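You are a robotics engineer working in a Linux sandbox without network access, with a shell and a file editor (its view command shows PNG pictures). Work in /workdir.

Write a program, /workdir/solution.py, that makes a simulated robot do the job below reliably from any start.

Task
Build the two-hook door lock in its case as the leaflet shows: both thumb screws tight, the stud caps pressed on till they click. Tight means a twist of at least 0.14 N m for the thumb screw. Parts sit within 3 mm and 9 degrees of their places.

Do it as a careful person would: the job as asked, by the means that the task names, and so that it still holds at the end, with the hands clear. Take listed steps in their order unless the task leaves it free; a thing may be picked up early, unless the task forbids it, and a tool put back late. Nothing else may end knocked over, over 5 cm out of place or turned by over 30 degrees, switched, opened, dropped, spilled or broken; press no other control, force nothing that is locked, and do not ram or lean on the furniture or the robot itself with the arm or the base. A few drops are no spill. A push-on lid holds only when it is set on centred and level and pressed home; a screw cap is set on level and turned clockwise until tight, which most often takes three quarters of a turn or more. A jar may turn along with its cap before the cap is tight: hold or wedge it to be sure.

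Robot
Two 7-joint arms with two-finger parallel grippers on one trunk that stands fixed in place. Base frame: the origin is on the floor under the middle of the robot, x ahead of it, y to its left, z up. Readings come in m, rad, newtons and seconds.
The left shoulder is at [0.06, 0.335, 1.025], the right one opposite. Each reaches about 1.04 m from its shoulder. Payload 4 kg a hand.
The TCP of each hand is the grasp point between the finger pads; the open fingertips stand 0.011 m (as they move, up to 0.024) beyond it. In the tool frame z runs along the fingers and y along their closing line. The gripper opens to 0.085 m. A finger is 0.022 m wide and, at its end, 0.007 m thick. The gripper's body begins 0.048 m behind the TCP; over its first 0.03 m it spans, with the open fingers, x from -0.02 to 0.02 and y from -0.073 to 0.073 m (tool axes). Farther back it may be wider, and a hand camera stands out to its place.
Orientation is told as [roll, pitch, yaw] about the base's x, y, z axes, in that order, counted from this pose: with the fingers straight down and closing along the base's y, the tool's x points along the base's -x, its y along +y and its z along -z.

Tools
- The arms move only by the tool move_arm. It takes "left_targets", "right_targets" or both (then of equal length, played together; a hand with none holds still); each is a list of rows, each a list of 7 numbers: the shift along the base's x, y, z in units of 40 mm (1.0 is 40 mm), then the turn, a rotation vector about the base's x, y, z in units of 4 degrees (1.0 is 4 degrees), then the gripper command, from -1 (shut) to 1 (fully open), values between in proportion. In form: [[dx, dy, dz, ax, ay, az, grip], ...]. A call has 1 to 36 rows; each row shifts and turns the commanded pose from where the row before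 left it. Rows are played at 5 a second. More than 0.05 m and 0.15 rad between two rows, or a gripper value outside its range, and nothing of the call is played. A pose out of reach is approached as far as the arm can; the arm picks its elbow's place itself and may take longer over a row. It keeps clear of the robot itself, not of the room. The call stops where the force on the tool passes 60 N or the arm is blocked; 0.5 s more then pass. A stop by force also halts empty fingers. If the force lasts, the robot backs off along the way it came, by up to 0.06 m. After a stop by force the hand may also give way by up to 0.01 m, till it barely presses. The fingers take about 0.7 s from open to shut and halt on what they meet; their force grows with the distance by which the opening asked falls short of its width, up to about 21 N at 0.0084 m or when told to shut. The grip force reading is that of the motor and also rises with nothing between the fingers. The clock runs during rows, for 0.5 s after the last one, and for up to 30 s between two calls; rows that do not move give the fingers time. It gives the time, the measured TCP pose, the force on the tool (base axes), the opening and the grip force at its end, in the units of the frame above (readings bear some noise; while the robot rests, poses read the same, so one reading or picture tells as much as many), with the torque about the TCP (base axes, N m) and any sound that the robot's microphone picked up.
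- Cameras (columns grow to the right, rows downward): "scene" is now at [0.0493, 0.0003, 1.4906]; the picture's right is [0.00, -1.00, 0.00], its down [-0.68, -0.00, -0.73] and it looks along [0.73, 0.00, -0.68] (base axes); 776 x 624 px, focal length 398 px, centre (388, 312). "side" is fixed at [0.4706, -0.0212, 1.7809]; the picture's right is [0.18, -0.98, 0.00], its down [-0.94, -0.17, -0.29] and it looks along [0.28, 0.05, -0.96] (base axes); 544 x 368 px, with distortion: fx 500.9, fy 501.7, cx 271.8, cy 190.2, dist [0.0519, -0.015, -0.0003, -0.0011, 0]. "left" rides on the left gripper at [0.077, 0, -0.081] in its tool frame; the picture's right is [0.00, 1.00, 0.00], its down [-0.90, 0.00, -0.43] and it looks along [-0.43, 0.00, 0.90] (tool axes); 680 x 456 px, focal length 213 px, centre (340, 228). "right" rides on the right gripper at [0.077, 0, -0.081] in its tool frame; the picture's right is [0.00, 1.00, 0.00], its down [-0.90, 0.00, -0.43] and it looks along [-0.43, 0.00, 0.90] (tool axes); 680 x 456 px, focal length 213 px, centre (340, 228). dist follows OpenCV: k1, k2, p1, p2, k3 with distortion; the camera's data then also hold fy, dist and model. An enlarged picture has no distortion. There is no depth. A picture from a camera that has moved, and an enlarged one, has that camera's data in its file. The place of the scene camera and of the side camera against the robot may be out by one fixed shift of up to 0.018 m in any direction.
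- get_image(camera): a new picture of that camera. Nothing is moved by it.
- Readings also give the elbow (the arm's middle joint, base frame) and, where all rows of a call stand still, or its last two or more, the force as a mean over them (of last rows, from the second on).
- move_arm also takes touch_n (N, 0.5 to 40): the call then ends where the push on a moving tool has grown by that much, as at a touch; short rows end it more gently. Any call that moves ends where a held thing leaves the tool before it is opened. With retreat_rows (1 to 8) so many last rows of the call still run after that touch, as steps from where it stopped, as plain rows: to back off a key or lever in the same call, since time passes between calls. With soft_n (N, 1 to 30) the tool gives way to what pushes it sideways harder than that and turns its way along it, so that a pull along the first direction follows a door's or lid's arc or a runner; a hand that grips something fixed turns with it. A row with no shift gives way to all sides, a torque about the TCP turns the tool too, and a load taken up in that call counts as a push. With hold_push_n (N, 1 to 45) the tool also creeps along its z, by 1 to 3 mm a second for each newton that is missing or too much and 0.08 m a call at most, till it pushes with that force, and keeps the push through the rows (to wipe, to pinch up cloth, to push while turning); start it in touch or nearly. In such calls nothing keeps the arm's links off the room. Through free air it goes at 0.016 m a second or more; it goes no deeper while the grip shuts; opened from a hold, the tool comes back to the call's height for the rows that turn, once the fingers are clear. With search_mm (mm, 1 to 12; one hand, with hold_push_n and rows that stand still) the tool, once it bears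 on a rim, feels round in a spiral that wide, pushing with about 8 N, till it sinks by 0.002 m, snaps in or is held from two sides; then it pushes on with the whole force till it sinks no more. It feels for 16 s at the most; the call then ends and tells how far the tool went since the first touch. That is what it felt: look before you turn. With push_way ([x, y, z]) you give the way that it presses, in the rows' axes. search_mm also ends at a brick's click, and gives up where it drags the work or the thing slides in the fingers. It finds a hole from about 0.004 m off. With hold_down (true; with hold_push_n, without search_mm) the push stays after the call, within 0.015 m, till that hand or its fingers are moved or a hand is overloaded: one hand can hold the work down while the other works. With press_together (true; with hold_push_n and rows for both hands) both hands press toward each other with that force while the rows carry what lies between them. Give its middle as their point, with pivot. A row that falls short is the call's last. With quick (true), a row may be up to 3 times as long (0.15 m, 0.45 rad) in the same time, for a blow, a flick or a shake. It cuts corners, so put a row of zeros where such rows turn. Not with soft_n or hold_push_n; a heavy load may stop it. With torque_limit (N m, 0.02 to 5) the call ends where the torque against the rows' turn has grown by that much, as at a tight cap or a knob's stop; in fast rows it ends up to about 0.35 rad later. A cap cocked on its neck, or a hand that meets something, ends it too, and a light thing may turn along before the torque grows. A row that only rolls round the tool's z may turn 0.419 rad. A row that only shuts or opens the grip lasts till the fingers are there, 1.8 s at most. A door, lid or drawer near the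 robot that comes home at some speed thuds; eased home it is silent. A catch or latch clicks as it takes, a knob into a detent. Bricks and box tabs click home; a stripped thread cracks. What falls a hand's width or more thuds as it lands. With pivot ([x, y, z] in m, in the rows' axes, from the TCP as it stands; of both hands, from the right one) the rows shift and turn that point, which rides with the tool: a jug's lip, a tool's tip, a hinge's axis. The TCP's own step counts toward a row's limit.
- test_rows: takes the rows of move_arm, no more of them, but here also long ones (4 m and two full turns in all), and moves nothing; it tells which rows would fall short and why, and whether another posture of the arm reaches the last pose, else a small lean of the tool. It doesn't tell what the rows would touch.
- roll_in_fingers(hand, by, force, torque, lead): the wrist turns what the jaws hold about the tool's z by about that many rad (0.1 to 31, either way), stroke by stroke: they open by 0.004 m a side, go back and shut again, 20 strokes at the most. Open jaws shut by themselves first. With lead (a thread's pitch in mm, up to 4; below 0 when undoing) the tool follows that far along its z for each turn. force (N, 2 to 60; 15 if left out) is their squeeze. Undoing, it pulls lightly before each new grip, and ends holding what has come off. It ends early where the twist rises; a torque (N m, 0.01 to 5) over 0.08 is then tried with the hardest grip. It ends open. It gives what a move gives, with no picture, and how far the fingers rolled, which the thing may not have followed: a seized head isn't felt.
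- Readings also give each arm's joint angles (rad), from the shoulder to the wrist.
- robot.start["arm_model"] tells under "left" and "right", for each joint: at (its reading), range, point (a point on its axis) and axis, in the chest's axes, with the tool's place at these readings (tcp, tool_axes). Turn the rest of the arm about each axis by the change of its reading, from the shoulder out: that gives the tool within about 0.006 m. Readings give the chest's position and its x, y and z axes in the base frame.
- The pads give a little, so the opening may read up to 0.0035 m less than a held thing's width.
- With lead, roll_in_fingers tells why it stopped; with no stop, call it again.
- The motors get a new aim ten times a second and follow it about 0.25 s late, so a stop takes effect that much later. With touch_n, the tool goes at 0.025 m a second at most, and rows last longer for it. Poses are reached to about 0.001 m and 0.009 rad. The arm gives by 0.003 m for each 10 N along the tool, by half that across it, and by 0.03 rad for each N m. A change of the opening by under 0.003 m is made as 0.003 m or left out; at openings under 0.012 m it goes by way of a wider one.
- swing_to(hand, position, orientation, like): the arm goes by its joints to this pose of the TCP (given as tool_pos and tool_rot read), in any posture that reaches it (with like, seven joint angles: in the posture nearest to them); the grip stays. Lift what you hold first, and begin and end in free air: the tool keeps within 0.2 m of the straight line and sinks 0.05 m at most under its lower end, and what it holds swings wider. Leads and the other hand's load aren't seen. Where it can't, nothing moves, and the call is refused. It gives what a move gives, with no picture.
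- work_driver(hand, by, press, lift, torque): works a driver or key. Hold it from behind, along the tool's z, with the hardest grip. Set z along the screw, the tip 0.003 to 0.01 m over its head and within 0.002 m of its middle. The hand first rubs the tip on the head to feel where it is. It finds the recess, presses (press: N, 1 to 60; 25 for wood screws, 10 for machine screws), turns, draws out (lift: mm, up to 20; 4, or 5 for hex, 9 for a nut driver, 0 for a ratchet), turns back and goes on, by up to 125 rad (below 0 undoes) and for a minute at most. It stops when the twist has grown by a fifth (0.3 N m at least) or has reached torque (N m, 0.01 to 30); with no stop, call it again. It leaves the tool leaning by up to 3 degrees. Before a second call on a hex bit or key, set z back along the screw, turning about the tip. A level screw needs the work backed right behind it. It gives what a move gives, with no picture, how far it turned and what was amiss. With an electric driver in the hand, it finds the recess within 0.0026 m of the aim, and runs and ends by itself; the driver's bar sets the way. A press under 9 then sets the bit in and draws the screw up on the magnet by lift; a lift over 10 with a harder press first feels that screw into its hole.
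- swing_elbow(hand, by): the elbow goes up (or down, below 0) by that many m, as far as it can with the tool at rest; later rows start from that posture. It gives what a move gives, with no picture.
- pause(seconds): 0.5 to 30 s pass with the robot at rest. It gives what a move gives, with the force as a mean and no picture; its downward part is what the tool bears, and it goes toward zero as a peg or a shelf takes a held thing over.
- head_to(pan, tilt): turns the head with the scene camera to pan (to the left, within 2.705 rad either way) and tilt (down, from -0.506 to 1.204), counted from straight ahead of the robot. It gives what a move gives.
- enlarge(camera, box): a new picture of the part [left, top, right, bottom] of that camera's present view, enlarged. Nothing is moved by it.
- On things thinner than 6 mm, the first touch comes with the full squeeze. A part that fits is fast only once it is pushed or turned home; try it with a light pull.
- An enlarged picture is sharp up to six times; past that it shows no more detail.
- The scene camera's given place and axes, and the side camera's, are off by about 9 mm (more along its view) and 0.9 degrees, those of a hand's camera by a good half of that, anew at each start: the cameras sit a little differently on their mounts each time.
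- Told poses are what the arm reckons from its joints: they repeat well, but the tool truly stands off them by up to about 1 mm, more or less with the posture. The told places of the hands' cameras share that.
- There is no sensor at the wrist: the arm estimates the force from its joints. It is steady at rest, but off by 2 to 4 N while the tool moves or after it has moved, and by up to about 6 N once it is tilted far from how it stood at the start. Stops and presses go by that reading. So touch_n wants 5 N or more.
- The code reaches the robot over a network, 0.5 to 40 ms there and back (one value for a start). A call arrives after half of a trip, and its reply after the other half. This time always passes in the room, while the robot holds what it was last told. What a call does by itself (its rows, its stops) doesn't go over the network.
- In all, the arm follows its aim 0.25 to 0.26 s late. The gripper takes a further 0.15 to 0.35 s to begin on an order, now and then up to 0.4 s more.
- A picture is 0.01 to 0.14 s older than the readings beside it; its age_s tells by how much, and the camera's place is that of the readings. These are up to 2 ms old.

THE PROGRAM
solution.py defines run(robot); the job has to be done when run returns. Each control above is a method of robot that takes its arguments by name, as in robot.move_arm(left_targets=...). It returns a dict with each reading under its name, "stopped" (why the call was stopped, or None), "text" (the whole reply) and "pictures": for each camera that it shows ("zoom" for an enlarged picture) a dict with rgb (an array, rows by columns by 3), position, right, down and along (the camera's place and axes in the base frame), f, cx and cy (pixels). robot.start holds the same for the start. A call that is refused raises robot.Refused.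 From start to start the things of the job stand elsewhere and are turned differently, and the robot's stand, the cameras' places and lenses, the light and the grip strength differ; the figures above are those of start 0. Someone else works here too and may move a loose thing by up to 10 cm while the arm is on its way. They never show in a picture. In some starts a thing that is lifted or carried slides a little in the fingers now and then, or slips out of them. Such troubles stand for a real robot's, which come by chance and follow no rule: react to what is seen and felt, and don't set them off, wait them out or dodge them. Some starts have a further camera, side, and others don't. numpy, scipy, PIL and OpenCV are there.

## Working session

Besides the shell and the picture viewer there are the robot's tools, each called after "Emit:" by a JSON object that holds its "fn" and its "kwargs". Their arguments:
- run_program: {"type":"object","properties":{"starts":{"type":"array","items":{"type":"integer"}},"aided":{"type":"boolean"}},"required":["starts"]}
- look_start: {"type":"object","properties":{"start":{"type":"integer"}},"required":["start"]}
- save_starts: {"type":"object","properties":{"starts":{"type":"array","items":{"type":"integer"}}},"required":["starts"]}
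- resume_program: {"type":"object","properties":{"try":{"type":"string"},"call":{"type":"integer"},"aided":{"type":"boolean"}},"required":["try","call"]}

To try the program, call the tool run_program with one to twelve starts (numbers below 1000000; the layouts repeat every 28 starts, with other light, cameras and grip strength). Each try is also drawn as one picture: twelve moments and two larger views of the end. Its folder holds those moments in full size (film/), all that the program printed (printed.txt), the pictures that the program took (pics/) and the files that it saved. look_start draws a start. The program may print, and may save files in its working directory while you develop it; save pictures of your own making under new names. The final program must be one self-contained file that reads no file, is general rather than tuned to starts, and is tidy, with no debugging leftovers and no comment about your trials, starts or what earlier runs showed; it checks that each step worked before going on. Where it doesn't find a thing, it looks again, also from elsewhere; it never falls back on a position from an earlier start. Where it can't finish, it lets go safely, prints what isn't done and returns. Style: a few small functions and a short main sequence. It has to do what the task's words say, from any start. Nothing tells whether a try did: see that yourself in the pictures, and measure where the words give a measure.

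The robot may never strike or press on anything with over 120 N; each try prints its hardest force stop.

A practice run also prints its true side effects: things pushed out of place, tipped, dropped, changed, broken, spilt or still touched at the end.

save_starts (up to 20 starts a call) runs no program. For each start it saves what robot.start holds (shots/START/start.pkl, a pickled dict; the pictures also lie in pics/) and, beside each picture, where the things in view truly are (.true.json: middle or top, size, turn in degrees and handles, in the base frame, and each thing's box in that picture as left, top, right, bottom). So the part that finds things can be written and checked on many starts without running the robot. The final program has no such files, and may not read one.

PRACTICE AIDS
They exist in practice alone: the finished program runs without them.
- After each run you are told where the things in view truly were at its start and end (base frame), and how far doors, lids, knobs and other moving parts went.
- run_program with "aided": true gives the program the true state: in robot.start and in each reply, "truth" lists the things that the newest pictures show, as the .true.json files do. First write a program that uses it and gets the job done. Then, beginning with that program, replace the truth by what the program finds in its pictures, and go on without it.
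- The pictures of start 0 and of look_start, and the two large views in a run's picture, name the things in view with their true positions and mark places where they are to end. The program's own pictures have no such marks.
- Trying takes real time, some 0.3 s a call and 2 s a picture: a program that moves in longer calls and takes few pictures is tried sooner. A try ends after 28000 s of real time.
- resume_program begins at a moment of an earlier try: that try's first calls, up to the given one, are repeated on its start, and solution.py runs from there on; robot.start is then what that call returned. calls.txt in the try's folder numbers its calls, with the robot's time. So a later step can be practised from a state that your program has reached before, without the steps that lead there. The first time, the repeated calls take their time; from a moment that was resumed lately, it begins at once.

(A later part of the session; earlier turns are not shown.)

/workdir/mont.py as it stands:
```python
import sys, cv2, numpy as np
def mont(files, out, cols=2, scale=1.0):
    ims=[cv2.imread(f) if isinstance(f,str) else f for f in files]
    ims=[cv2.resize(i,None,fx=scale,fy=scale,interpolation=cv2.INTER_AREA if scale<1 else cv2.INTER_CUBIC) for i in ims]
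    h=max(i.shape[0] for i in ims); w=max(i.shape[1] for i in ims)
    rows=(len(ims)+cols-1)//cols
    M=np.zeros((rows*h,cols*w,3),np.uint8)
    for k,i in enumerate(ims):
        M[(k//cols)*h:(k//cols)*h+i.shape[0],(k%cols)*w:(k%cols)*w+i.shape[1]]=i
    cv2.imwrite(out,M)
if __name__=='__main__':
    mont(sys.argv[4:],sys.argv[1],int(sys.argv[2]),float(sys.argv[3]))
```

```bash
cd /workdir && for k in 61 71 74 76 82; do echo "== $k"; grep -a -v "text\|tuck" runs/028_start$k/log.txt | awk '/STEP/{if(t)print buf; buf="";t=0} {buf=buf"\n"$0} /TROUBLE/{t=1} END{if(t)print buf}' | grep -a -v "locate_lock\|pressed\|touch\|fit_held\|fit inspect\|reach True\|VERIFY\|shut [1-9]" | cut -c1-170; done; python mont.py tmp/a.png 3 0.8 runs/028_start69/o035.jpg runs/028_start69/o037.jpg runs/028_start69/o038.jpg runs/028_start67/o050.jpg runs/028_start67/o051.jpg runs/028_start58/o064.jpg
```

```text
== 61

546s c300 o44 STEP 12 fit_part faceplate
546s c300 o44 PICK faceplate [539.8 380.2 740. ] [ -0.  -0. -90.]
556s c306 o45    fit locate faceplate 0.93 [ 0.4 -1.6  0.   0.   0.  -0. ]
565s c311 o45   picked left 4 open 3.6 cost 1.4 stance [522. 378. 806.  90.  -0.  -0.] goal [590.9  63.9 743. ] [  0.    0.  110.1]
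568s c313 o45 TROUBLE the faceplate slipped out of the fingers
593s c339 o45 SURVEY wanted ['faceplate'] found [('faceplate', '[598.4 381.6 740. ] [  0.    0.  -85.2]')]
606s c344 o46    fit locate faceplate 0.92 [-1.3 -1.   0.   0.   0.   0.1] | 0.91 [-1.3 -1.   0.   0.   0.   0.1]
606s c344 o46 PICK faceplate [597.1 380.6 740. ] [  0.    0.  -85.1]
609s c346 o47    fit locate faceplate 0.91 [0.3 0.2 0.  0.  0.  0. ] | 0.91 [0.3 0.2 0.  0.  0.  0. ]
621s c352 o47   picked left 4 open 3.6 cost 1.4 stance [579. 379. 806.  95.   0.   0.] goal [590.9  63.9 743. ] [  0.    0.  110.1]

1272s c503 o72 STEP 17 fit_part backplate
1272s c503 o72 PICK backplate [ 596.5 -384.4  740. ] [ -0.   -0.  -91.4]
1275s c505 o73    fit locate backplate 0.87 [ 1.2 -0.1  0.   0.   0.  -0. ]
1296s c514 o73 TROUBLE the backplate slipped out of the fingers
1332s c549 o73 SURVEY wanted ['backplate'] found [('backplate', '[ 598.  -383.1  740. ] [ -0.   -0.  -91.3]')]
1343s c553 o74    fit locate backplate 0.70 [ 1.1 -0.4  0.   0.   0.  -0.1] | 0.70 [ 1.1 -0.4  0.   0.   0.  -0.1]
1343s c553 o74 PICK backplate [ 599.1 -383.5  740. ] [ -0.   -0.  -91.3]
1358s c558 o75    fit locate backplate 0.73 [ 0.1 -0.4  0.   0.   0.   0. ] | 0.73 [ 0.1 -0.4  0.   0.   0.   0. ]
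1380s c566 o75   picked right 48 open 47.9 cost 1.8 stance [ 599. -384.  798.  -91.   -0.   -0.] goal [577.1  58.9 764. ] [  0.    0.  110.1]
== 71

1380s c562 o92 STEP 21 fit_part handle
1380s c562 o92 PICK handle [807.8  56.5 740. ] [ 0.   0.  89.3]
1389s c567 o93    fit locate handle 0.70 [-2.6  1.5  0.   0.   0.   0.1]
1392s c569 o93    reach False level -0.4->-0.4 gap 3.0 off [-0.3  0.5  6.8  0.1  0.1  0.4]
1392s c569 o93 TROUBLE the fingers did not close on the handle
1413s c593 o93 SURVEY wanted ['handle'] found [('handle', '[799.3  55.2 749.4] [-72.4  70.9 -66.8]')]
1430s c600 o94    fit locate handle 0.61 [-0.3  1.4  0.   0.  -0.   0.2] | 0.62 [-0.3  1.4  0.   0.   0.   0.2]
1430s c600 o94 PICK handle [798.9  56.6 749.4] [-72.4  70.8 -66.7]
1434s c602 o95    fit locate handle 0.61 [ 0.2 -0.2  0.  -0.   0.   0. ] | 0.62 [0.2 0.  0.  0.  0.  0.1]
1442s c607 o95   picked left 12.3 open 12.4 cost 47.5 stance [815.  17. 812.   1. -26.   0.] goal [720.  120.  749.4] [ -30.5 -114.   107.4]
1442s c607 o95   SETDOWN handle [720.  120.  749.4] [ -30.5 -114.   107.4]
1462s c613 o96    fit swivelled handle 0.55 [-0.7 -2.   0.9  0.2 -0.7 -2.1] | 0.63 [ 0.4 -1.6  1.7  1.1 -0.3 -3.4]
1467s c615 o96    lowered [0.4 0.7 0. ]
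1470s c617 o96 PICK handle [720.4 120.7 749.4] [ -30.5 -114.   107.4]
1500s c629 o97    fit locate handle 0.59 [-0.2  1.   0.  -0.  -0.  -1.2] | 0.59 [-0.2  1.   0.  -0.  -0.  -1.2]
1509s c634 o97   picked right 12.3 open 12.4 cost 24.0 stance [ 741.   78.  812. -301.  -34.   -0.] goal [ 640. -320.  740.] [  -0.   -0. -150.]
1509s c634 o97   SETDOWN handle [ 640. -320.  740.] [  -0.   -0. -150.]
1525s c644 o98    fit swivelled handle 0.39 [-0.1 -0.7  1.1 -0.7  1.4  0.8] | 0.63 [-1.4 -0.1  3.8 -2.3  3.5 -0.4]
1530s c646 o98    lowered [0.6 0.1 0.9]
1534s c648 o98 PICK handle [ 640.6 -319.9  740. ] [  -0.   -0. -150.]
1545s c655 o99    fit locate handle 0.72 [ 0.1 -0.1  0.   0.   0.  -0.4] | 0.72 [ 0.1 -0.1  0.   0.   0.  -0.4]
1552s c659 o99   picked right 14 open 14.1 cost 1.4 stance [ 641. -320.  828. -151.   -0.    0.] goal [636.1 -15.7 773. ] [  0.    0.  109.6]
1561s c664 o100    fit swivelled handle 0.56 [-0.3 -0.   0.1 -0.1  0.2 -0.2] | 0.61 [-0.8  0.4  0.8  0.3  0.9 -0.4]
== 74

112s c73 o2 STEP 4 fit_part plunger
112s c73 o2 PICK plunger [600.8 254.7 740. ] [ 0.  0. 13.]
133s c83 o3    fit locate plunger 0.72 [-0.9  1.   0.   0.   0.  -0.1]
141s c88 o3   picked left 12 open 12.0 cost 2.0 stance [600. 257. 806. 283.   0.   0.] goal [589.6 -31.  743. ] [  0.   0. -90.]
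152s c95 o5 TROUBLE the plunger slipped out of the fingers
168s c119 o5 SURVEY wanted ['plunger'] found []
176s c134 o6 SEARCH plunger [590. -32.] gain 15.7 (array([589.7, -31. , 748.5]), array([-0.01, -0.03,  1.  ]), -90) 19s
176s c134 o6 PICK plunger [589.6 -31.  743. ] [ -1.2   1.7 -89.9]
199s c137 o7    fit locate plunger 0.73 [ 0.   0.2  0.6  0.  -0.8  0.7]
207s c142 o7   picked right 12 open 12.0 cost 7.9 stance [ 593.  -31.  807. -179.   -1.   -0.] goal [700. -80. 740.] [0. 0. 0.]
207s c142 o7   SETDOWN plunger [700. -80. 740.] [0. 0. 0.]
217s c147 o8 TROUBLE the plunger slipped out of the fingers
256s c184 o8 SURVEY wanted ['plunger'] found [('plunger', '[702.1 -80.6 740. ] [0.  0.  0.3]')]
270s c189 o9    fit locate plunger 0.79 [-1.   1.4  0.   0.   0.  -0.3] | 0.79 [-1.   1.4  0.   0.   0.  -0.3]
270s c189 o9 PICK plunger [701.1 -79.2 740. ] [ 0.   0.  -0.1]
272s c191 o10    fit locate plunger 0.80 [-0.1 -0.2  0.   0.   0.  -0.1] | 0.80 [-0.1 -0.2  0.   0.   0.  -0.1]
282s c196 o10   picked right 12 open 12.0 cost 2.0 stance [701. -78. 806. -90.  -0.  -0.] goal [590.2 -31.4 743. ] [  0.    0.  -89.7]

447s c305 o31 STEP 8 fit_part hub
447s c305 o31 PICK hub [532.7 332.2 740. ] [  0.    0.  123.9]
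464s c311 o32    fit locate hub 0.74 [-1.1  0.5  0.   0.   0.   0.7]
485s c319 o32 TROUBLE the hub slipped out of the fingers
509s c347 o32 SURVEY wanted ['hub'] found [('hub', '[531.  331.5 740. ] [  0.    0.  123.7]')]
519s c352 o33    fit locate hub 0.79 [-0.4  0.   0.   0.   0.   0.8] | 0.79 [-0.4  0.   0.   0.   0.   0.8]
519s c352 o33 PICK hub [530.5 331.5 740. ] [  0.    0.  124.5]
528s c356 o34    fit locate hub 0.74 [-0.3  0.5  0.   0.   0.  -0. ] | 0.74 [-0.3  0.5  0.   0.   0.  -0.1]
540s c362 o34 TROUBLE the hub slipped out of the fingers
564s c390 o34 SURVEY wanted ['hub'] found [('hub', '[531.2 330.8 740. ] [  0.    0.  124.9]')]
574s c395 o35    fit locate hub 0.79 [-0.8  0.6  0.   0.   0.   1.1] | 0.79 [-0.8  0.6  0.   0.   0.   1.1]
574s c395 o35 PICK hub [530.4 331.4 740. ] [  0.   0. 126.]
584s c399 o36    fit locate hub 0.72 [-0.2  0.1  0.   0.   0.   0.1] | 0.72 [-0.2  0.1  0.   0.   0.   0.1]
593s c404 o36   picked left 34.8 open 34.8 cost 3.2 stance [526. 328. 804. 306.  -0.   0.] goal [604.  -59.8 743. ] [ -0.   -0.  -90.2]
== 76

65s c55 o0 STEP 3 set_up_case
65s c55 o0 PICK faceplate [535.2  44.2 740. ] [ -0.   -0.  -97.6]
88s c62 o1    fit locate faceplate -0.01 [-5.8  0.3  0.   0.   0.  -1.1]
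88s c62 o1 TROUBLE the faceplate is not as it was
110s c90 o1 SURVEY wanted ['faceplate'] found [('faceplate', '[612.4  12.9 740. ] [ -0.   -0.  -98.6]')]
128s c96 o2    fit locate faceplate 0.93 [ 2.2 -0.8  0.   0.   0.  -0.1] | 0.93 [ 2.2 -0.8  0.   0.   0.  -0.1]
128s c96 o2 PICK faceplate [614.5  12.1 740. ] [ -0.   -0.  -98.7]
148s c100 o3    fit locate faceplate 0.94 [-0.1  1.2  0.   0.   0.  -0. ] | 0.94 [-0.1  1.2  0.   0.   0.  -0. ]
155s c104 o3   picked right 4 open 3.6 cost 4.9 stance [597.  16. 804. -99.   0.  -0.] goal [ 580. -400.  740.] [ 0.  0. 90.]
155s c104 o3   SETDOWN faceplate [ 580. -400.  740.] [ 0.  0. 90.]
173s c112 o4    lowered [ 0.5 -0.3  0.1]
176s c114 o4 PICK case [725.1 -44.2 740. ] [  -0.    -0.  -102.7]
189s c120 o5    fit locate case 0.65 [-0.6 -0.2  0.   0.   0.   0.1]
197s c125 o5   picked right 62 open 61.9 cost 6.3 stance [ 725.  -42.  796. -102.   10.   -0.] goal [550.  30. 740.] [  0.   0. -90.]
197s c125 o5   SETDOWN case [550.  30. 740.] [  0.   0. -90.]
199s c127 o6    fit swivelled case 0.60 [-0.   0.2  0.1  0.1  0.  -0.1] | 0.61 [-0.1  0.1  0.2  0.2 -0.1 -0.1]
205s c129 o6    lowered [ 0.3 -0.2  0.1]

1448s c598 o92 STEP 21 fit_part handle
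1448s c598 o92 PICK handle [ 580.6 -182.4  740. ] [ 0.   0.  64.4]
1458s c603 o93    fit locate handle 0.78 [ 0.2  0.9  0.   0.   0.  -0.1]
1460s c605 o93    reach False level -0.7->-0.7 gap 27.7 off [ 0.8 -0.1  3.2  0.1 -0.  -0.2]
1460s c605 o93 TROUBLE the fingers did not close on the handle
1494s c640 o93 SURVEY wanted ['handle'] found [('handle', '[ 581.2 -182.8  740. ] [ 0.   0.  64.4]')]
1506s c644 o94    fit locate handle 0.78 [-0.7  0.5  0.   0.   0.  -0. ] | 0.78 [-0.7  0.5  0.   0.   0.  -0. ]
1506s c644 o94 PICK handle [ 580.5 -182.3  740. ] [ 0.   0.  64.3]
1508s c646 o95    fit locate handle 0.78 [0.  0.1 0.  0.  0.  0. ] | 0.78 [0.  0.1 0.  0.  0.  0. ]
1518s c652 o95   picked right 14 open 14.0 cost 1.4 stance [ 580. -182.  828. -296.   -0.    0.] goal [568.7  30.2 773. ] [  0.    0.  -89.6]
1532s c657 o96    fit swivelled handle 0.60 [-0.   0.   0.1 -0.  -0.  -0.2] | 0.61 [ 0.1  0.3  0.5  0.2 -0.1 -0.1]
== 82

365s c223 o32 STEP 10 fit_part hook
365s c223 o32 PICK hook [552.5 488.6 740. ] [  0.    0.  -82.5]
378s c229 o33    fit locate hook 0.29 [-0.3 -0.2  0.   0.   0.  -0.3]
397s c235 o33   picked left 5 open 4.7 cost 11.3 stance [569. 489. 812. 277.  10.  -0.] goal [615.3 157.1 743. ] [ 0.   0.  80.1]
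412s c242 o34    fit swivelled hook 0.64 [-0.1  0.  -0.1  0.1  0.2 -0.5] | 0.64 [-0.5 -0.3  1.   1.7  1.2 -0.1]
418s c246 o35 TROUBLE the hook slipped out of the fingers
441s c271 o35 SURVEY wanted ['hook', 'faceplate', 'spindle'] found [('spindle', '[ 785.  -252.8  744. ] [ 0.   0.  90.5]'), ('faceplate', '[535.6  40.4 740. ] [ -0.   -0.
455s c287 o36 SEARCH hook [627. 160.] gain 23.1 (array([628. , 159.8, 752.3]), array([-0.01, -0.01,  1.  ]), 82) 21s
455s c287 o36 PICK hook [615.5 156.4 743.8] [-0.7  0.3 82.2]
480s c290 o37    fit locate hook 0.74 [ 0.1  0.3 -0.7  1.2  0.3 -0.1]
488s c295 o37   picked left 5 open 4.7 cost 25.6 stance [599. 159. 812. 172.  -0.  -1.] goal [730. 160. 740.] [0. 0. 0.]
488s c295 o37   SETDOWN hook [730. 160. 740.] [0. 0. 0.]
496s c299 o38    fit swivelled hook 0.62 [ 0.4  0.4  0.1 -0.  -0.   1.5] | 0.64 [ 0.6  0.5  0.3  1.2 -2.1  1.7]
502s c301 o38    lowered [-0.1 -0.4  0.4]
505s c303 o38 PICK hook [729.9 159.6 740. ] [0. 0. 0.]
507s c305 o39    fit locate hook 0.68 [0.3 0.  0.  0.  0.  0.3] | 0.68 [0.3 0.  0.  0.  0.  0.4]
518s c310 o39   picked left 22 open 22.0 cost 2.8 stance [731. 159. 806.  90.  -0.  -0.] goal [615.3 156.5 743. ] [ 0.   0.  80.2]
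526s c314 o40    fit swivelled hook 0.66 [0.  0.  0.2 0.  0.1 0. ] | 0.68 [ 0.1 -0.   0.4 -0.   0.1  0. ]

1241s c500 o74 STEP 17 fit_part backplate
1241s c500 o74 PICK backplate [ 535.2 -307.4  740. ] [  0.    0.  -68.1]
1257s c509 o75    fit locate backplate 0.83 [0.8 0.5 0.  0.  0.  0.1]
1276s c516 o75   picked right 48 open 47.9 cost 1.4 stance [ 536. -307.  797.  -68.    0.   -0.] goal [595.6 100.7 764. ] [ 0.   0.  80.3]
1282s c518 o75 TROUBLE the backplate slipped out of the fingers
1318s c552 o75 SURVEY wanted ['backplate'] found [('backplate', '[ 581.3 -307.3  740. ] [  -0.    -0.  -100.8]')]
1328s c556 o76    fit locate backplate 0.84 [ 0.8 -0.4  0.   0.   0.  -0. ] | 0.84 [ 0.8 -0.4  0.   0.   0.  -0. ]
1328s c556 o76 PICK backplate [ 582.2 -307.8  740. ] [  -0.    -0.  -100.9]
1330s c558 o77    fit locate backplate 0.81 [0.1 0.3 0.  0.  0.  0. ] | 0.81 [0.1 0.3 0.  0.  0.  0. ]
1352s c565 o77   picked right 48 open 47.9 cost 1.4 stance [ 582. -307.  798. -101.    0.    0.] goal [595.6 100.7 764. ] [ 0.   0.  80.3]
1360s c567 o77 TROUBLE the backplate slipped out of the fingers
1384s c593 o77 SURVEY wanted ['backplate'] found [('backplate', '[ 582.8 -304.3  740. ] [  0.    0.  126.2]')]
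1397s c598 o78    fit locate backplate 0.80 [ 0.2 -1.2  0.   0.   0.   0. ] | 0.80 [ 0.2 -1.2  0.   0.   0.   0. ]
1397s c598 o78 PICK backplate [ 583.  -305.5  740. ] [  0.    0.  126.2]
1399s c600 o79    fit locate backplate 0.81 [-0.1  0.3  0.   0.   0.   0. ] | 0.81 [-0.1  0.3  0.   0.   0.   0. ]
1420s c607 o79   picked right 48 open 47.9 cost 1.4 stance [ 582. -306.  798. -234.    0.   -0.] goal [595.6 100.7 764. ] [ 0.   0.  80.3]

1582s c704 o98 STEP 21 fit_part handle
1582s c704 o98 PICK handle [ 715.1 -162.8  740. ] [  0.    0.  125.3]
1598s c709 o99    fit locate handle 0.76 [-1.7  1.9  0.   0.   0.  -0.2]
1604s c713 o99 TROUBLE the handle slipped out of the fingers
1630s c740 o99 SURVEY wanted ['handle'] found [('handle', '[ 710.8 -161.2  740. ] [  0.    0.  125.3]')]
1643s c745 o100    fit locate handle 0.77 [ 0.7 -0.7  0.   0.   0.  -0. ] | 0.77 [ 0.7 -0.7  0.   0.   0.  -0. ]
1643s c745 o100 PICK handle [ 711.5 -161.9  740. ] [  0.    0.  125.2]
1645s c747 o101    fit locate handle 0.76 [-0.3 -0.3  0.   0.   0.  -0. ] | 0.76 [-0.3 -0.3  0.   0.   0.  -0. ]
1652s c751 o101   picked right 14 open 14.0 cost 1.5 stance [ 711. -162.  828.  -55.   -0.    0.] goal [581.8 104.1 773. ] [ 0.   0.  80.3]
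1657s c753 o101 TROUBLE the handle slipped out of the fingers
1689s c786 o101 SURVEY wanted ['handle'] found [('handle', '[ 659.5 -160.1  740. ] [ 0.   0.  76.7]')]
1698s c790 o102    fit locate handle 0.75 [ 0.5 -0.4  0.   0.   0.   0.1] | 0.75 [ 0.5 -0.4  0.   0.   0.   0.1]
1698s c790 o102 PICK handle [ 660.  -160.5  740. ] [ 0.   0.  76.9]
1700s c792 o103    fit locate handle 0.77 [-0.1  0.   0.   0.   0.  -0.1] | 0.77 [-0.1  0.   0.   0.   0.  -0.1]
1707s c796 o103   picked right 14 open 14.0 cost 1.5 stance [ 660. -161.  829. -103.    0.   -0.] goal [581.8 104.1 773. ] [ -0.   -0.  -99.7]
```

View /workdir/tmp/a.png

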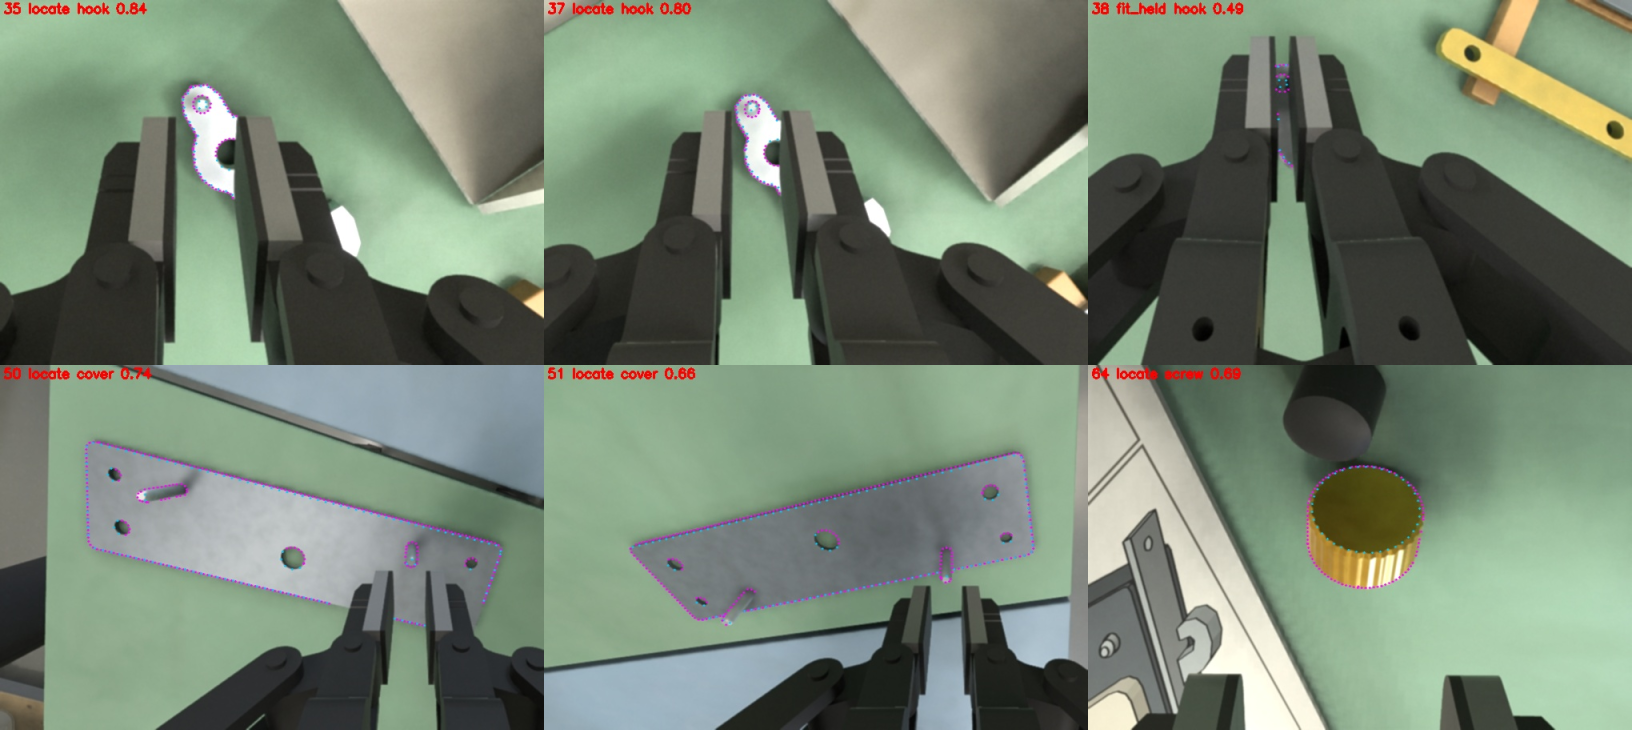

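```bash
cd /workdir && sed -n 600,608p runs/028_start76/calls.txt | cut -c1-400; sed -n 565,571p runs/028_start71/calls.txt | cut -c1-400; grep -a "c60[3-5] " runs/028_start76/log.txt | cut -c1-300; grep -a "c56[7-9] " runs/028_start71/log.txt | cut -c1-300; grep -ah "reach " runs/028_*/log.txt | awk '{g=$9; if (g>14) print}' | cut -c1-120 | tail -40; python mont.py tmp/a.png 2 1 runs/028_start76/o093.jpg runs/028_start71/o093.jpg
```

```text
600 1453.1 s swing_to
601 1455.4 s move_arm
602 1457.5 s move_arm
603 1457.5 s enlarge
604 1458.9 s move_arm
605 1460.5 s move_arm
606 1462.5 s move_arm
607 1463.4 s move_arm
608 1465.1 s move_arm
565 1386.5 s move_arm
566 1388.8 s move_arm
567 1388.8 s enlarge
568 1390.2 s move_arm
569 1391.7 s move_arm
570 1393.6 s move_arm
571 1397.0 s move_arm
1458s c603 o93    fit locate handle 0.78 [ 0.2  0.9  0.   0.   0.  -0.1]
1460s c605 o93    reach False level -0.7->-0.7 gap 27.7 off [ 0.8 -0.1  3.2  0.1 -0.  -0.2]
1460s c605 o93 TROUBLE the fingers did not close on the handle
1389s c567 o93    fit locate handle 0.70 [-2.6  1.5  0.   0.   0.   0.1]
1392s c569 o93    reach False level -0.4->-0.4 gap 3.0 off [-0.3  0.5  6.8  0.1  0.1  0.4]
1392s c569 o93 TROUBLE the fingers did not close on the handle
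1551s c673 o97    reach True level -0.3->-0.3 gap 27.7 off [-0.2 -0.   0.5  0.1 -0.1 -0.1]
1035s c617 o75    reach True level -0.5->-0.5 gap 32.6 off [-0.   0.  -0.5 -0.   0.1 -0.2]
1277s c640 o78    reach True level -0.4->-0.4 gap 32.6 off [-0.3 -0.3  0.  -0.2 -0.1  0. ]
1550s c682 o86    reach True level -0.5->-0.5 gap 35.1 off [ 0.7 -0.1 -0.2 -0.  -0.1  0. ]
1687s c755 o101    reach True level 0.1->0.1 gap 27.7 off [ 0.1  0.1  0.2  0.1 -0.  -0.2]
841s c467 o67    reach True level 0.0->0.0 gap 32.5 off [ 0.3  0.4 -0.1  0.2  0.2 -0.4]
1066s c490 o70    reach True level -0.5->-0.5 gap 32.6 off [-0.7 -0.2  0.7  0.  -0.1 -0.1]
1427s c590 o80    reach True level -0.9->-0.9 gap 35.0 off [-0.1  0.3  0.1  0.2  0.2 -0.1]
1540s c665 o95    reach True level -1.1->-1.1 gap 27.7 off [ 0.4  0.4  0.9 -0.1  0.  -0.3]
818s c472 o67    reach True level 0.1->0.1 gap 32.6 off [ 0.4 -0.1  0.1 -0.   0.2 -0.3]
1049s c489 o70    reach True level 0.4->0.4 gap 32.5 off [ 0.6  0.4 -0.6  0.3 -0.1  0.1]
1335s c538 o78    reach True level -0.8->-0.8 gap 35.1 off [-0.2  0.3 -0.1 -0.   0.1 -0.3]
1472s c614 o93    reach True level -1.2->-1.2 gap 27.7 off [ 0.5  0.5 -0.   0.3 -0.2  0.2]
918s c573 o69    reach True level -0.9->-0.9 gap 32.5 off [-0.1  0.6 -0.8  0.1 -0.4  0.2]
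1152s c597 o72    reach True level -0.6->-0.6 gap 32.6 off [ 0.5 -0.1  0.3 -0.2  0.   0.2]
1420s c641 o80    reach True level 0.0->0.0 gap 35.1 off [-0.1 -0.2  0.2 -0.1 -0.3 -0.1]
1546s c710 o95    reach True level -0.3->-0.3 gap 27.7 off [-0.1 -0.6  0.5 -0.1 -0.  -0.1]
732s c409 o65    reach True level -0.4->-0.4 gap 32.6 off [ 0.6  0.7  0.1 -0.   0.2 -0.2]
961s c432 o68    reach True level -1.7->-1.7 gap 32.5 off [ 0.4  0.3 -0.2  0.1  0.   0.2]
1222s c474 o76    reach True level -0.8->-0.8 gap 35.0 off [-0.6  0.3 -0.5  0.1 -0.  -0.1]
1549s c657 o99    reach True level 0.0->0.0 gap 27.7 off [ 0.2 -0.5  0.4 -0.3 -0.  -0.2]
932s c602 o76    reach True level -0.2->-0.2 gap 32.6 off [ 0.3 -0.2 -0.1 -0.1  0.1  0. ]
1164s c626 o79    reach True level -0.0->-0.0 gap 32.6 off [ 0.1 -0.5  0.   0.1 -0.1 -0.1]
1433s c674 o87    reach True level -0.4->-0.4 gap 35.0 off [ 0.2  0.  -0.4  0.3 -0.1 -0.1]
1567s c751 o102    reach True level -0.3->-0.3 gap 27.7 off [-0.4  0.3  0.6  0.2  0.   0.1]
818s c460 o67    reach True level -0.1->-0.1 gap 32.6 off [ 0.  -0.3 -0.   0.1 -0.1 -0.3]
1041s c478 o70    reach True level 0.2->0.2 gap 32.6 off [ 0.3  0.  -0.3 -0.   0.3  0.2]
1311s c527 o78    reach True level -0.7->-0.7 gap 35.0 off [ 0.5 -0.  -0.6  0.2  0.2  0. ]
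1460s c605 o93    reach False level -0.7->-0.7 gap 27.7 off [ 0.8 -0.1  3.2  0.1 -0.  -0.2]
1515s c650 o95    reach True level 0.0->0.0 gap 27.7 off [ 0.2  0.1 -0.2  0.3 -0.  -0.1]
822s c474 o69    reach True level -0.5->-0.5 gap 32.5 off [ 0.5 -0.2 -0.1  0.  -0.1  0.1]
1030s c490 o72    reach True level -0.7->-0.7 gap 32.5 off [0.  0.1 0.  0.2 0.1 0.3]
1464s c633 o84    reach True level -0.2->-0.2 gap 35.0 off [ 0.4 -0.  -0.  -0.2 -0.  -0. ]
1601s c711 o99    reach True level 0.4->0.4 gap 27.7 off [ 0.1 -0.6 -0.4 -0.   0.3  0.2]
1649s c749 o101    reach True level 0.0->0.0 gap 27.7 off [ 0.8  0.4  0.4 -0.1 -0.1  0. ]
1704s c794 o103    reach True level 0.0->0.0 gap 27.7 off [ 0.3  0.1  0.7 -0.1 -0.1 -0.1]
814s c485 o68    reach True level 0.0->0.0 gap 32.5 off [-0.4  0.5  0.5 -0.1 -0.2 -0.2]
1051s c507 o71    reach True level 0.1->0.1 gap 32.6 off [-0.3 -0.5 -0.5 -0.1 -0.1 -0. ]
1318s c547 o79    reach True level 0.1->0.1 gap 35.0 off [-0.1  0.1  0.3  0.1 -0.1 -0. ]
1443s c618 o94    reach True level -0.4->-0.4 gap 27.7 off [ 0.2  0.2 -0.   0.1  0.  -0.1]
```

View /workdir/tmp/a.png

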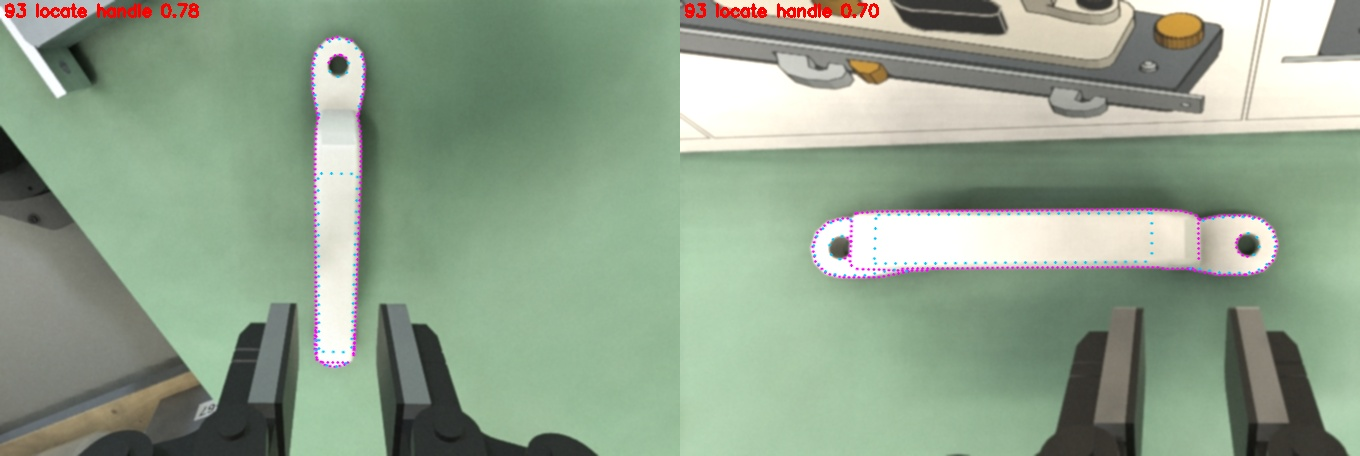

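```bash
cd /workdir && grep -ah "text:" runs/028_*/log.txt | sed 's/^[0-9]*s c[0-9]* o[0-9]* *//' | sed 's/[0-9.-]\+/N/g' | sort | uniq -c | sort -rn | cut -c1-260 | head -30; grep -ac ELBOW runs/028_*/log.txt | tr '\n' ' '; echo; for k in 56 58 59 61 67 69 71 74 76 82 83; do echo -n "$k: snaps $(grep -ac snap runs/028_start$k/log.txt) pops $(grep -ac pop runs/028_start$k/log.txt) rolls "; grep -a "rolled [0-9]* 0" runs/028_start$k/log.txt | awk '{printf "%s/%s ",$5,$6}'; echo; done; grep -ah VERIFY runs/028_*/log.txt | awk '{n[$5]++; if(!($5 in m)||$6<m[$5])m[$5]=$6} END{for(k in n)printf "%s n=%d min=%s; ",k,n[k],m[k]}'
```

```text
     60 text: roll_in_fingers fingers rolled: N | strokes: N | stopped: the twist at the wrist rose to the torque asked for
     50 text: roll_in_fingers fingers rolled: N | strokes: N
     22 text: move_arm heard: snap
      8 text: move_arm stopped in row N (left hand): the held thing left the tool; the commanded pose is now the measured one
      4 text: swing_to stopped (right hand): the held thing left the tool; the commanded pose is now the measured one
      3 text: move_arm stopped in row N (right hand): the held thing left the tool; the commanded pose is now the measured one
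      3 text: move_arm left hand out of reach, approached as far as the arm can: row N (row N: joint N at its end (N is at the shoulder); short by N m and N rad)
      2 text: swing_to stopped (left hand): the held thing left the tool; the commanded pose is now the measured one
runs/028_start56/log.txt:0 runs/028_start58/log.txt:2 runs/028_start59/log.txt:0 runs/028_start60/log.txt:0 runs/028_start61/log.txt:0 runs/028_start67/log.txt:0 runs/028_start69/log.txt:0 runs/028_start71/log.txt:2 runs/028_start74/log.txt:2 runs/028_start76/log.txt:0 runs/028_start82/log.txt:0 runs/028_start83/log.txt:2 
56: snaps 2 pops 0 rolls 31/0.15 31/0.15 31/0.15 1/0.25 1/0.15 31/0.15 31/0.15 31/0.15 1/0.25 1/0.15 
58: snaps 2 pops 0 rolls 31/0.15 31/0.15 31/0.15 1/0.25 1/0.15 31/0.15 31/0.15 31/0.15 1/0.25 1/0.15 
59: snaps 2 pops 0 rolls 31/0.15 31/0.15 31/0.15 1/0.25 1/0.15 31/0.15 31/0.15 31/0.15 1/0.25 1/0.15 
61: snaps 2 pops 0 rolls 31/0.15 31/0.15 31/0.15 1/0.25 1/0.15 31/0.15 31/0.15 31/0.15 1/0.25 1/0.15 
67: snaps 2 pops 0 rolls 31/0.15 31/0.15 31/0.15 1/0.25 1/0.15 31/0.15 31/0.15 31/0.15 1/0.25 1/0.15 
69: snaps 2 pops 0 rolls 31/0.15 31/0.15 31/0.15 1/0.25 1/0.15 31/0.15 31/0.15 31/0.15 1/0.25 1/0.15 
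71: snaps 2 pops 0 rolls 31/0.15 31/0.15 31/0.15 1/0.25 1/0.15 31/0.15 31/0.15 31/0.15 1/0.25 1/0.15 
74: snaps 2 pops 0 rolls 31/0.15 31/0.15 31/0.15 1/0.25 1/0.15 31/0.15 31/0.15 31/0.15 1/0.25 1/0.15 
76: snaps 2 pops 0 rolls 31/0.15 31/0.15 31/0.15 1/0.25 1/0.15 31/0.15 31/0.15 31/0.15 1/0.25 1/0.15 
82: snaps 2 pops 0 rolls 31/0.15 31/0.15 31/0.15 1/0.25 1/0.15 31/0.15 31/0.15 31/0.15 1/0.25 1/0.15 
83: snaps 2 pops 0 rolls 31/0.15 31/0.15 31/0.15 1/0.25 1/0.15 31/0.15 31/0.15 31/0.15 1/0.25 1/0.15 
spindle n=11 min=0.63; cap n=22 min=0.70; guide n=22 min=0.52; hook n=22 min=0.69; backplate n=11 min=0.82; hub n=11 min=0.65; detent n=11 min=0.58; plunger n=11 min=0.55; cylinder n=11 min=0.74; lever n=11 min=0.67; faceplate n=11 min=0.88; handle n=11 min=0.53; screw n=44 min=0.42; cover n=11 min=0.52; bar n=11 min=0.82; 
```

```bash
cd /workdir && grep -a ELBOW runs/028_*/log.txt | cut -c1-120; grep -a -B1 -A1 "out of reach" runs/028_*/log.txt | cut -c1-260; grep -a "VERIFY \(screw 0.4\|cover 0.5\)" runs/028_*/log.txt | cut -c1-150; cat dev/exp5.py
```

```text
runs/028_start58/log.txt:8s c1 o0   ELBOW [0.1971, -0.5139, 1.3781] 425.0
runs/028_start58/log.txt:8s c2 o0   ELBOW [0.1971, -0.5139, 1.3781] 425.0
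runs/028_start71/log.txt:8s c1 o0   ELBOW [0.241, -0.4779, 1.3751] 425.0
runs/028_start71/log.txt:9s c2 o0   ELBOW [0.241, -0.4779, 1.3751] 425.0
runs/028_start74/log.txt:8s c1 o0   ELBOW [0.245, -0.4369, 1.387] 425.0
runs/028_start74/log.txt:8s c2 o0   ELBOW [0.245, -0.4369, 1.387] 425.0
runs/028_start83/log.txt:102s c81 o0   ELBOW [0.3121, -0.4971, 1.3179] 480.0
runs/028_start83/log.txt:1510s c662 o103   ELBOW [0.3169, -0.4962, 1.3128] 480.0
runs/028_start69/log.txt-515s c343 o36    tuck left [ 322.  446. 1333.]
runs/028_start69/log.txt:519s c345 o36   text: move_arm left hand out of reach, approached as far as the arm can: row 7 (row 7: joint 7 at its end (1 is at the shoulder); short by 0.006 m and 0.0 rad)
runs/028_start69/log.txt-519s c345 o36    tuck left [ 433.  525. 1040.]
runs/028_start69/log.txt:520s c347 o36   text: move_arm left hand out of reach, approached as far as the arm can: row 1 (row 1: joint 7 at its end (1 is at the shoulder); short by 0.018 m and 0.0 rad)
runs/028_start69/log.txt:521s c348 o36   text: move_arm left hand out of reach, approached as far as the arm can: row 1 (row 1: joint 7 at its end (1 is at the shoulder); short by 0.037 m and 0.0 rad)
runs/028_start69/log.txt-521s c348 o36 TROUBLE the left hand did not get to where it was sent
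runs/028_start56/log.txt:648s c368 o56   VERIFY cover 0.52 [-0.1  0.  -0.4  0.4 -0.7 -0. ] level [0.  0.  0.1]
runs/028_start82/log.txt:796s c460 o68   VERIFY screw 0.42 [-0.2 -0.2 -0.5 -0.1  0.1  0. ] level [-0.3 -0.1 -0.1]
_L={n:[p for p in LEAFLET if p[0]==n] for n in KINDS}
def _p(s): return [(_L[w.strip('*2')][int('2' in w)],w.endswith('*')) for w in s.split()]
_PLANS={1:_p('plunger* detent* guide* guide2* hub* hook* bar*'),
        6:_p('plunger hub hook hook2* bar* faceplate* cover* screw*'),
        8:_p('cover* screw* screw2* backplate* cylinder* handle* cap* cap2*'),
        3:_p('hub* cover backplate spindle* lever* cylinder* handle cap*')}
_rng=np.random.default_rng(start_no()); _ARM=[False]
def _truth(h,name,tag):
    key={'handle':'pull handle','cap':'stud cap'}.get(name,name)
    T=h.robot.get_image(camera=h.side).get('truth') or []; T=T.get('things',T) if isinstance(T,dict) else T
    log('TRUTH',tag,[(np.round(np.array(t['centre'])*1e3,1).tolist(),t['yaw'],t['tilt']) for t in T if key in t['name'] and 'centre' in t])
_insert=insert
def insert(b,hand,seat):
    if not _ARM[0]: return _insert(b,hand,seat)
    _ARM[0]=False; load=hand.load; kind=load.thing.kind
    to=b.site@pose((_rng.uniform(-60,60),_rng.uniform(-12,12),58)); T=pose(to[:3,3],rot=turn((0,0,_rng.uniform(-25,25)))@(b.site@seat)[:3,:3])
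    T=pose((*(to[:2,3]-apply(T,kind.shape.centroid)[:2]),0))@T; way=-np.sign((to[:3,3]-b.site[:3,3])@b.site[:3,0])*b.site[:3,0]
    b.travel(hand,T@inv(load.held)); hand.load=None; hand.asked=min(85,hand.opening+22)
    hand.play([np.r_[way*10,0,0,0]]*4+[np.r_[0,0,20,0,0,0]]*2); load.thing.pose=hand.tool@load.held; _truth(hand,kind.name,'dropped')
    raise Trouble('staged drop')
_wrap(Bench,'search_near',None,lambda r,b,kind,spot,*a:_truth(b.hands[int(spot[1]<0)],kind.name,'searched'))
def run(robot):
    global TRIES; TRIES=4; t=_tm.time()
    r=_Robot(robot); b=Bench(r)
    try:
        persist(b,get_ready); persist(b,Bench.survey); persist(b,set_up_case)
        for part,drop in _PLANS[start_no()%28]:
            _ARM[0]=drop
            if _T[0]<1350:
                ok=persist(b,fit_part,*part); log('RESULT',part[0],ok)
                if not ok: b.free_hands(); KINDS[part[0]].count=sum(t.kind.name==part[0] for t in b.things)
    except Exception: log(traceback.format_exc())
    log('END real',round(_tm.time()-t),'cpu',round(_tm.process_time()))
```

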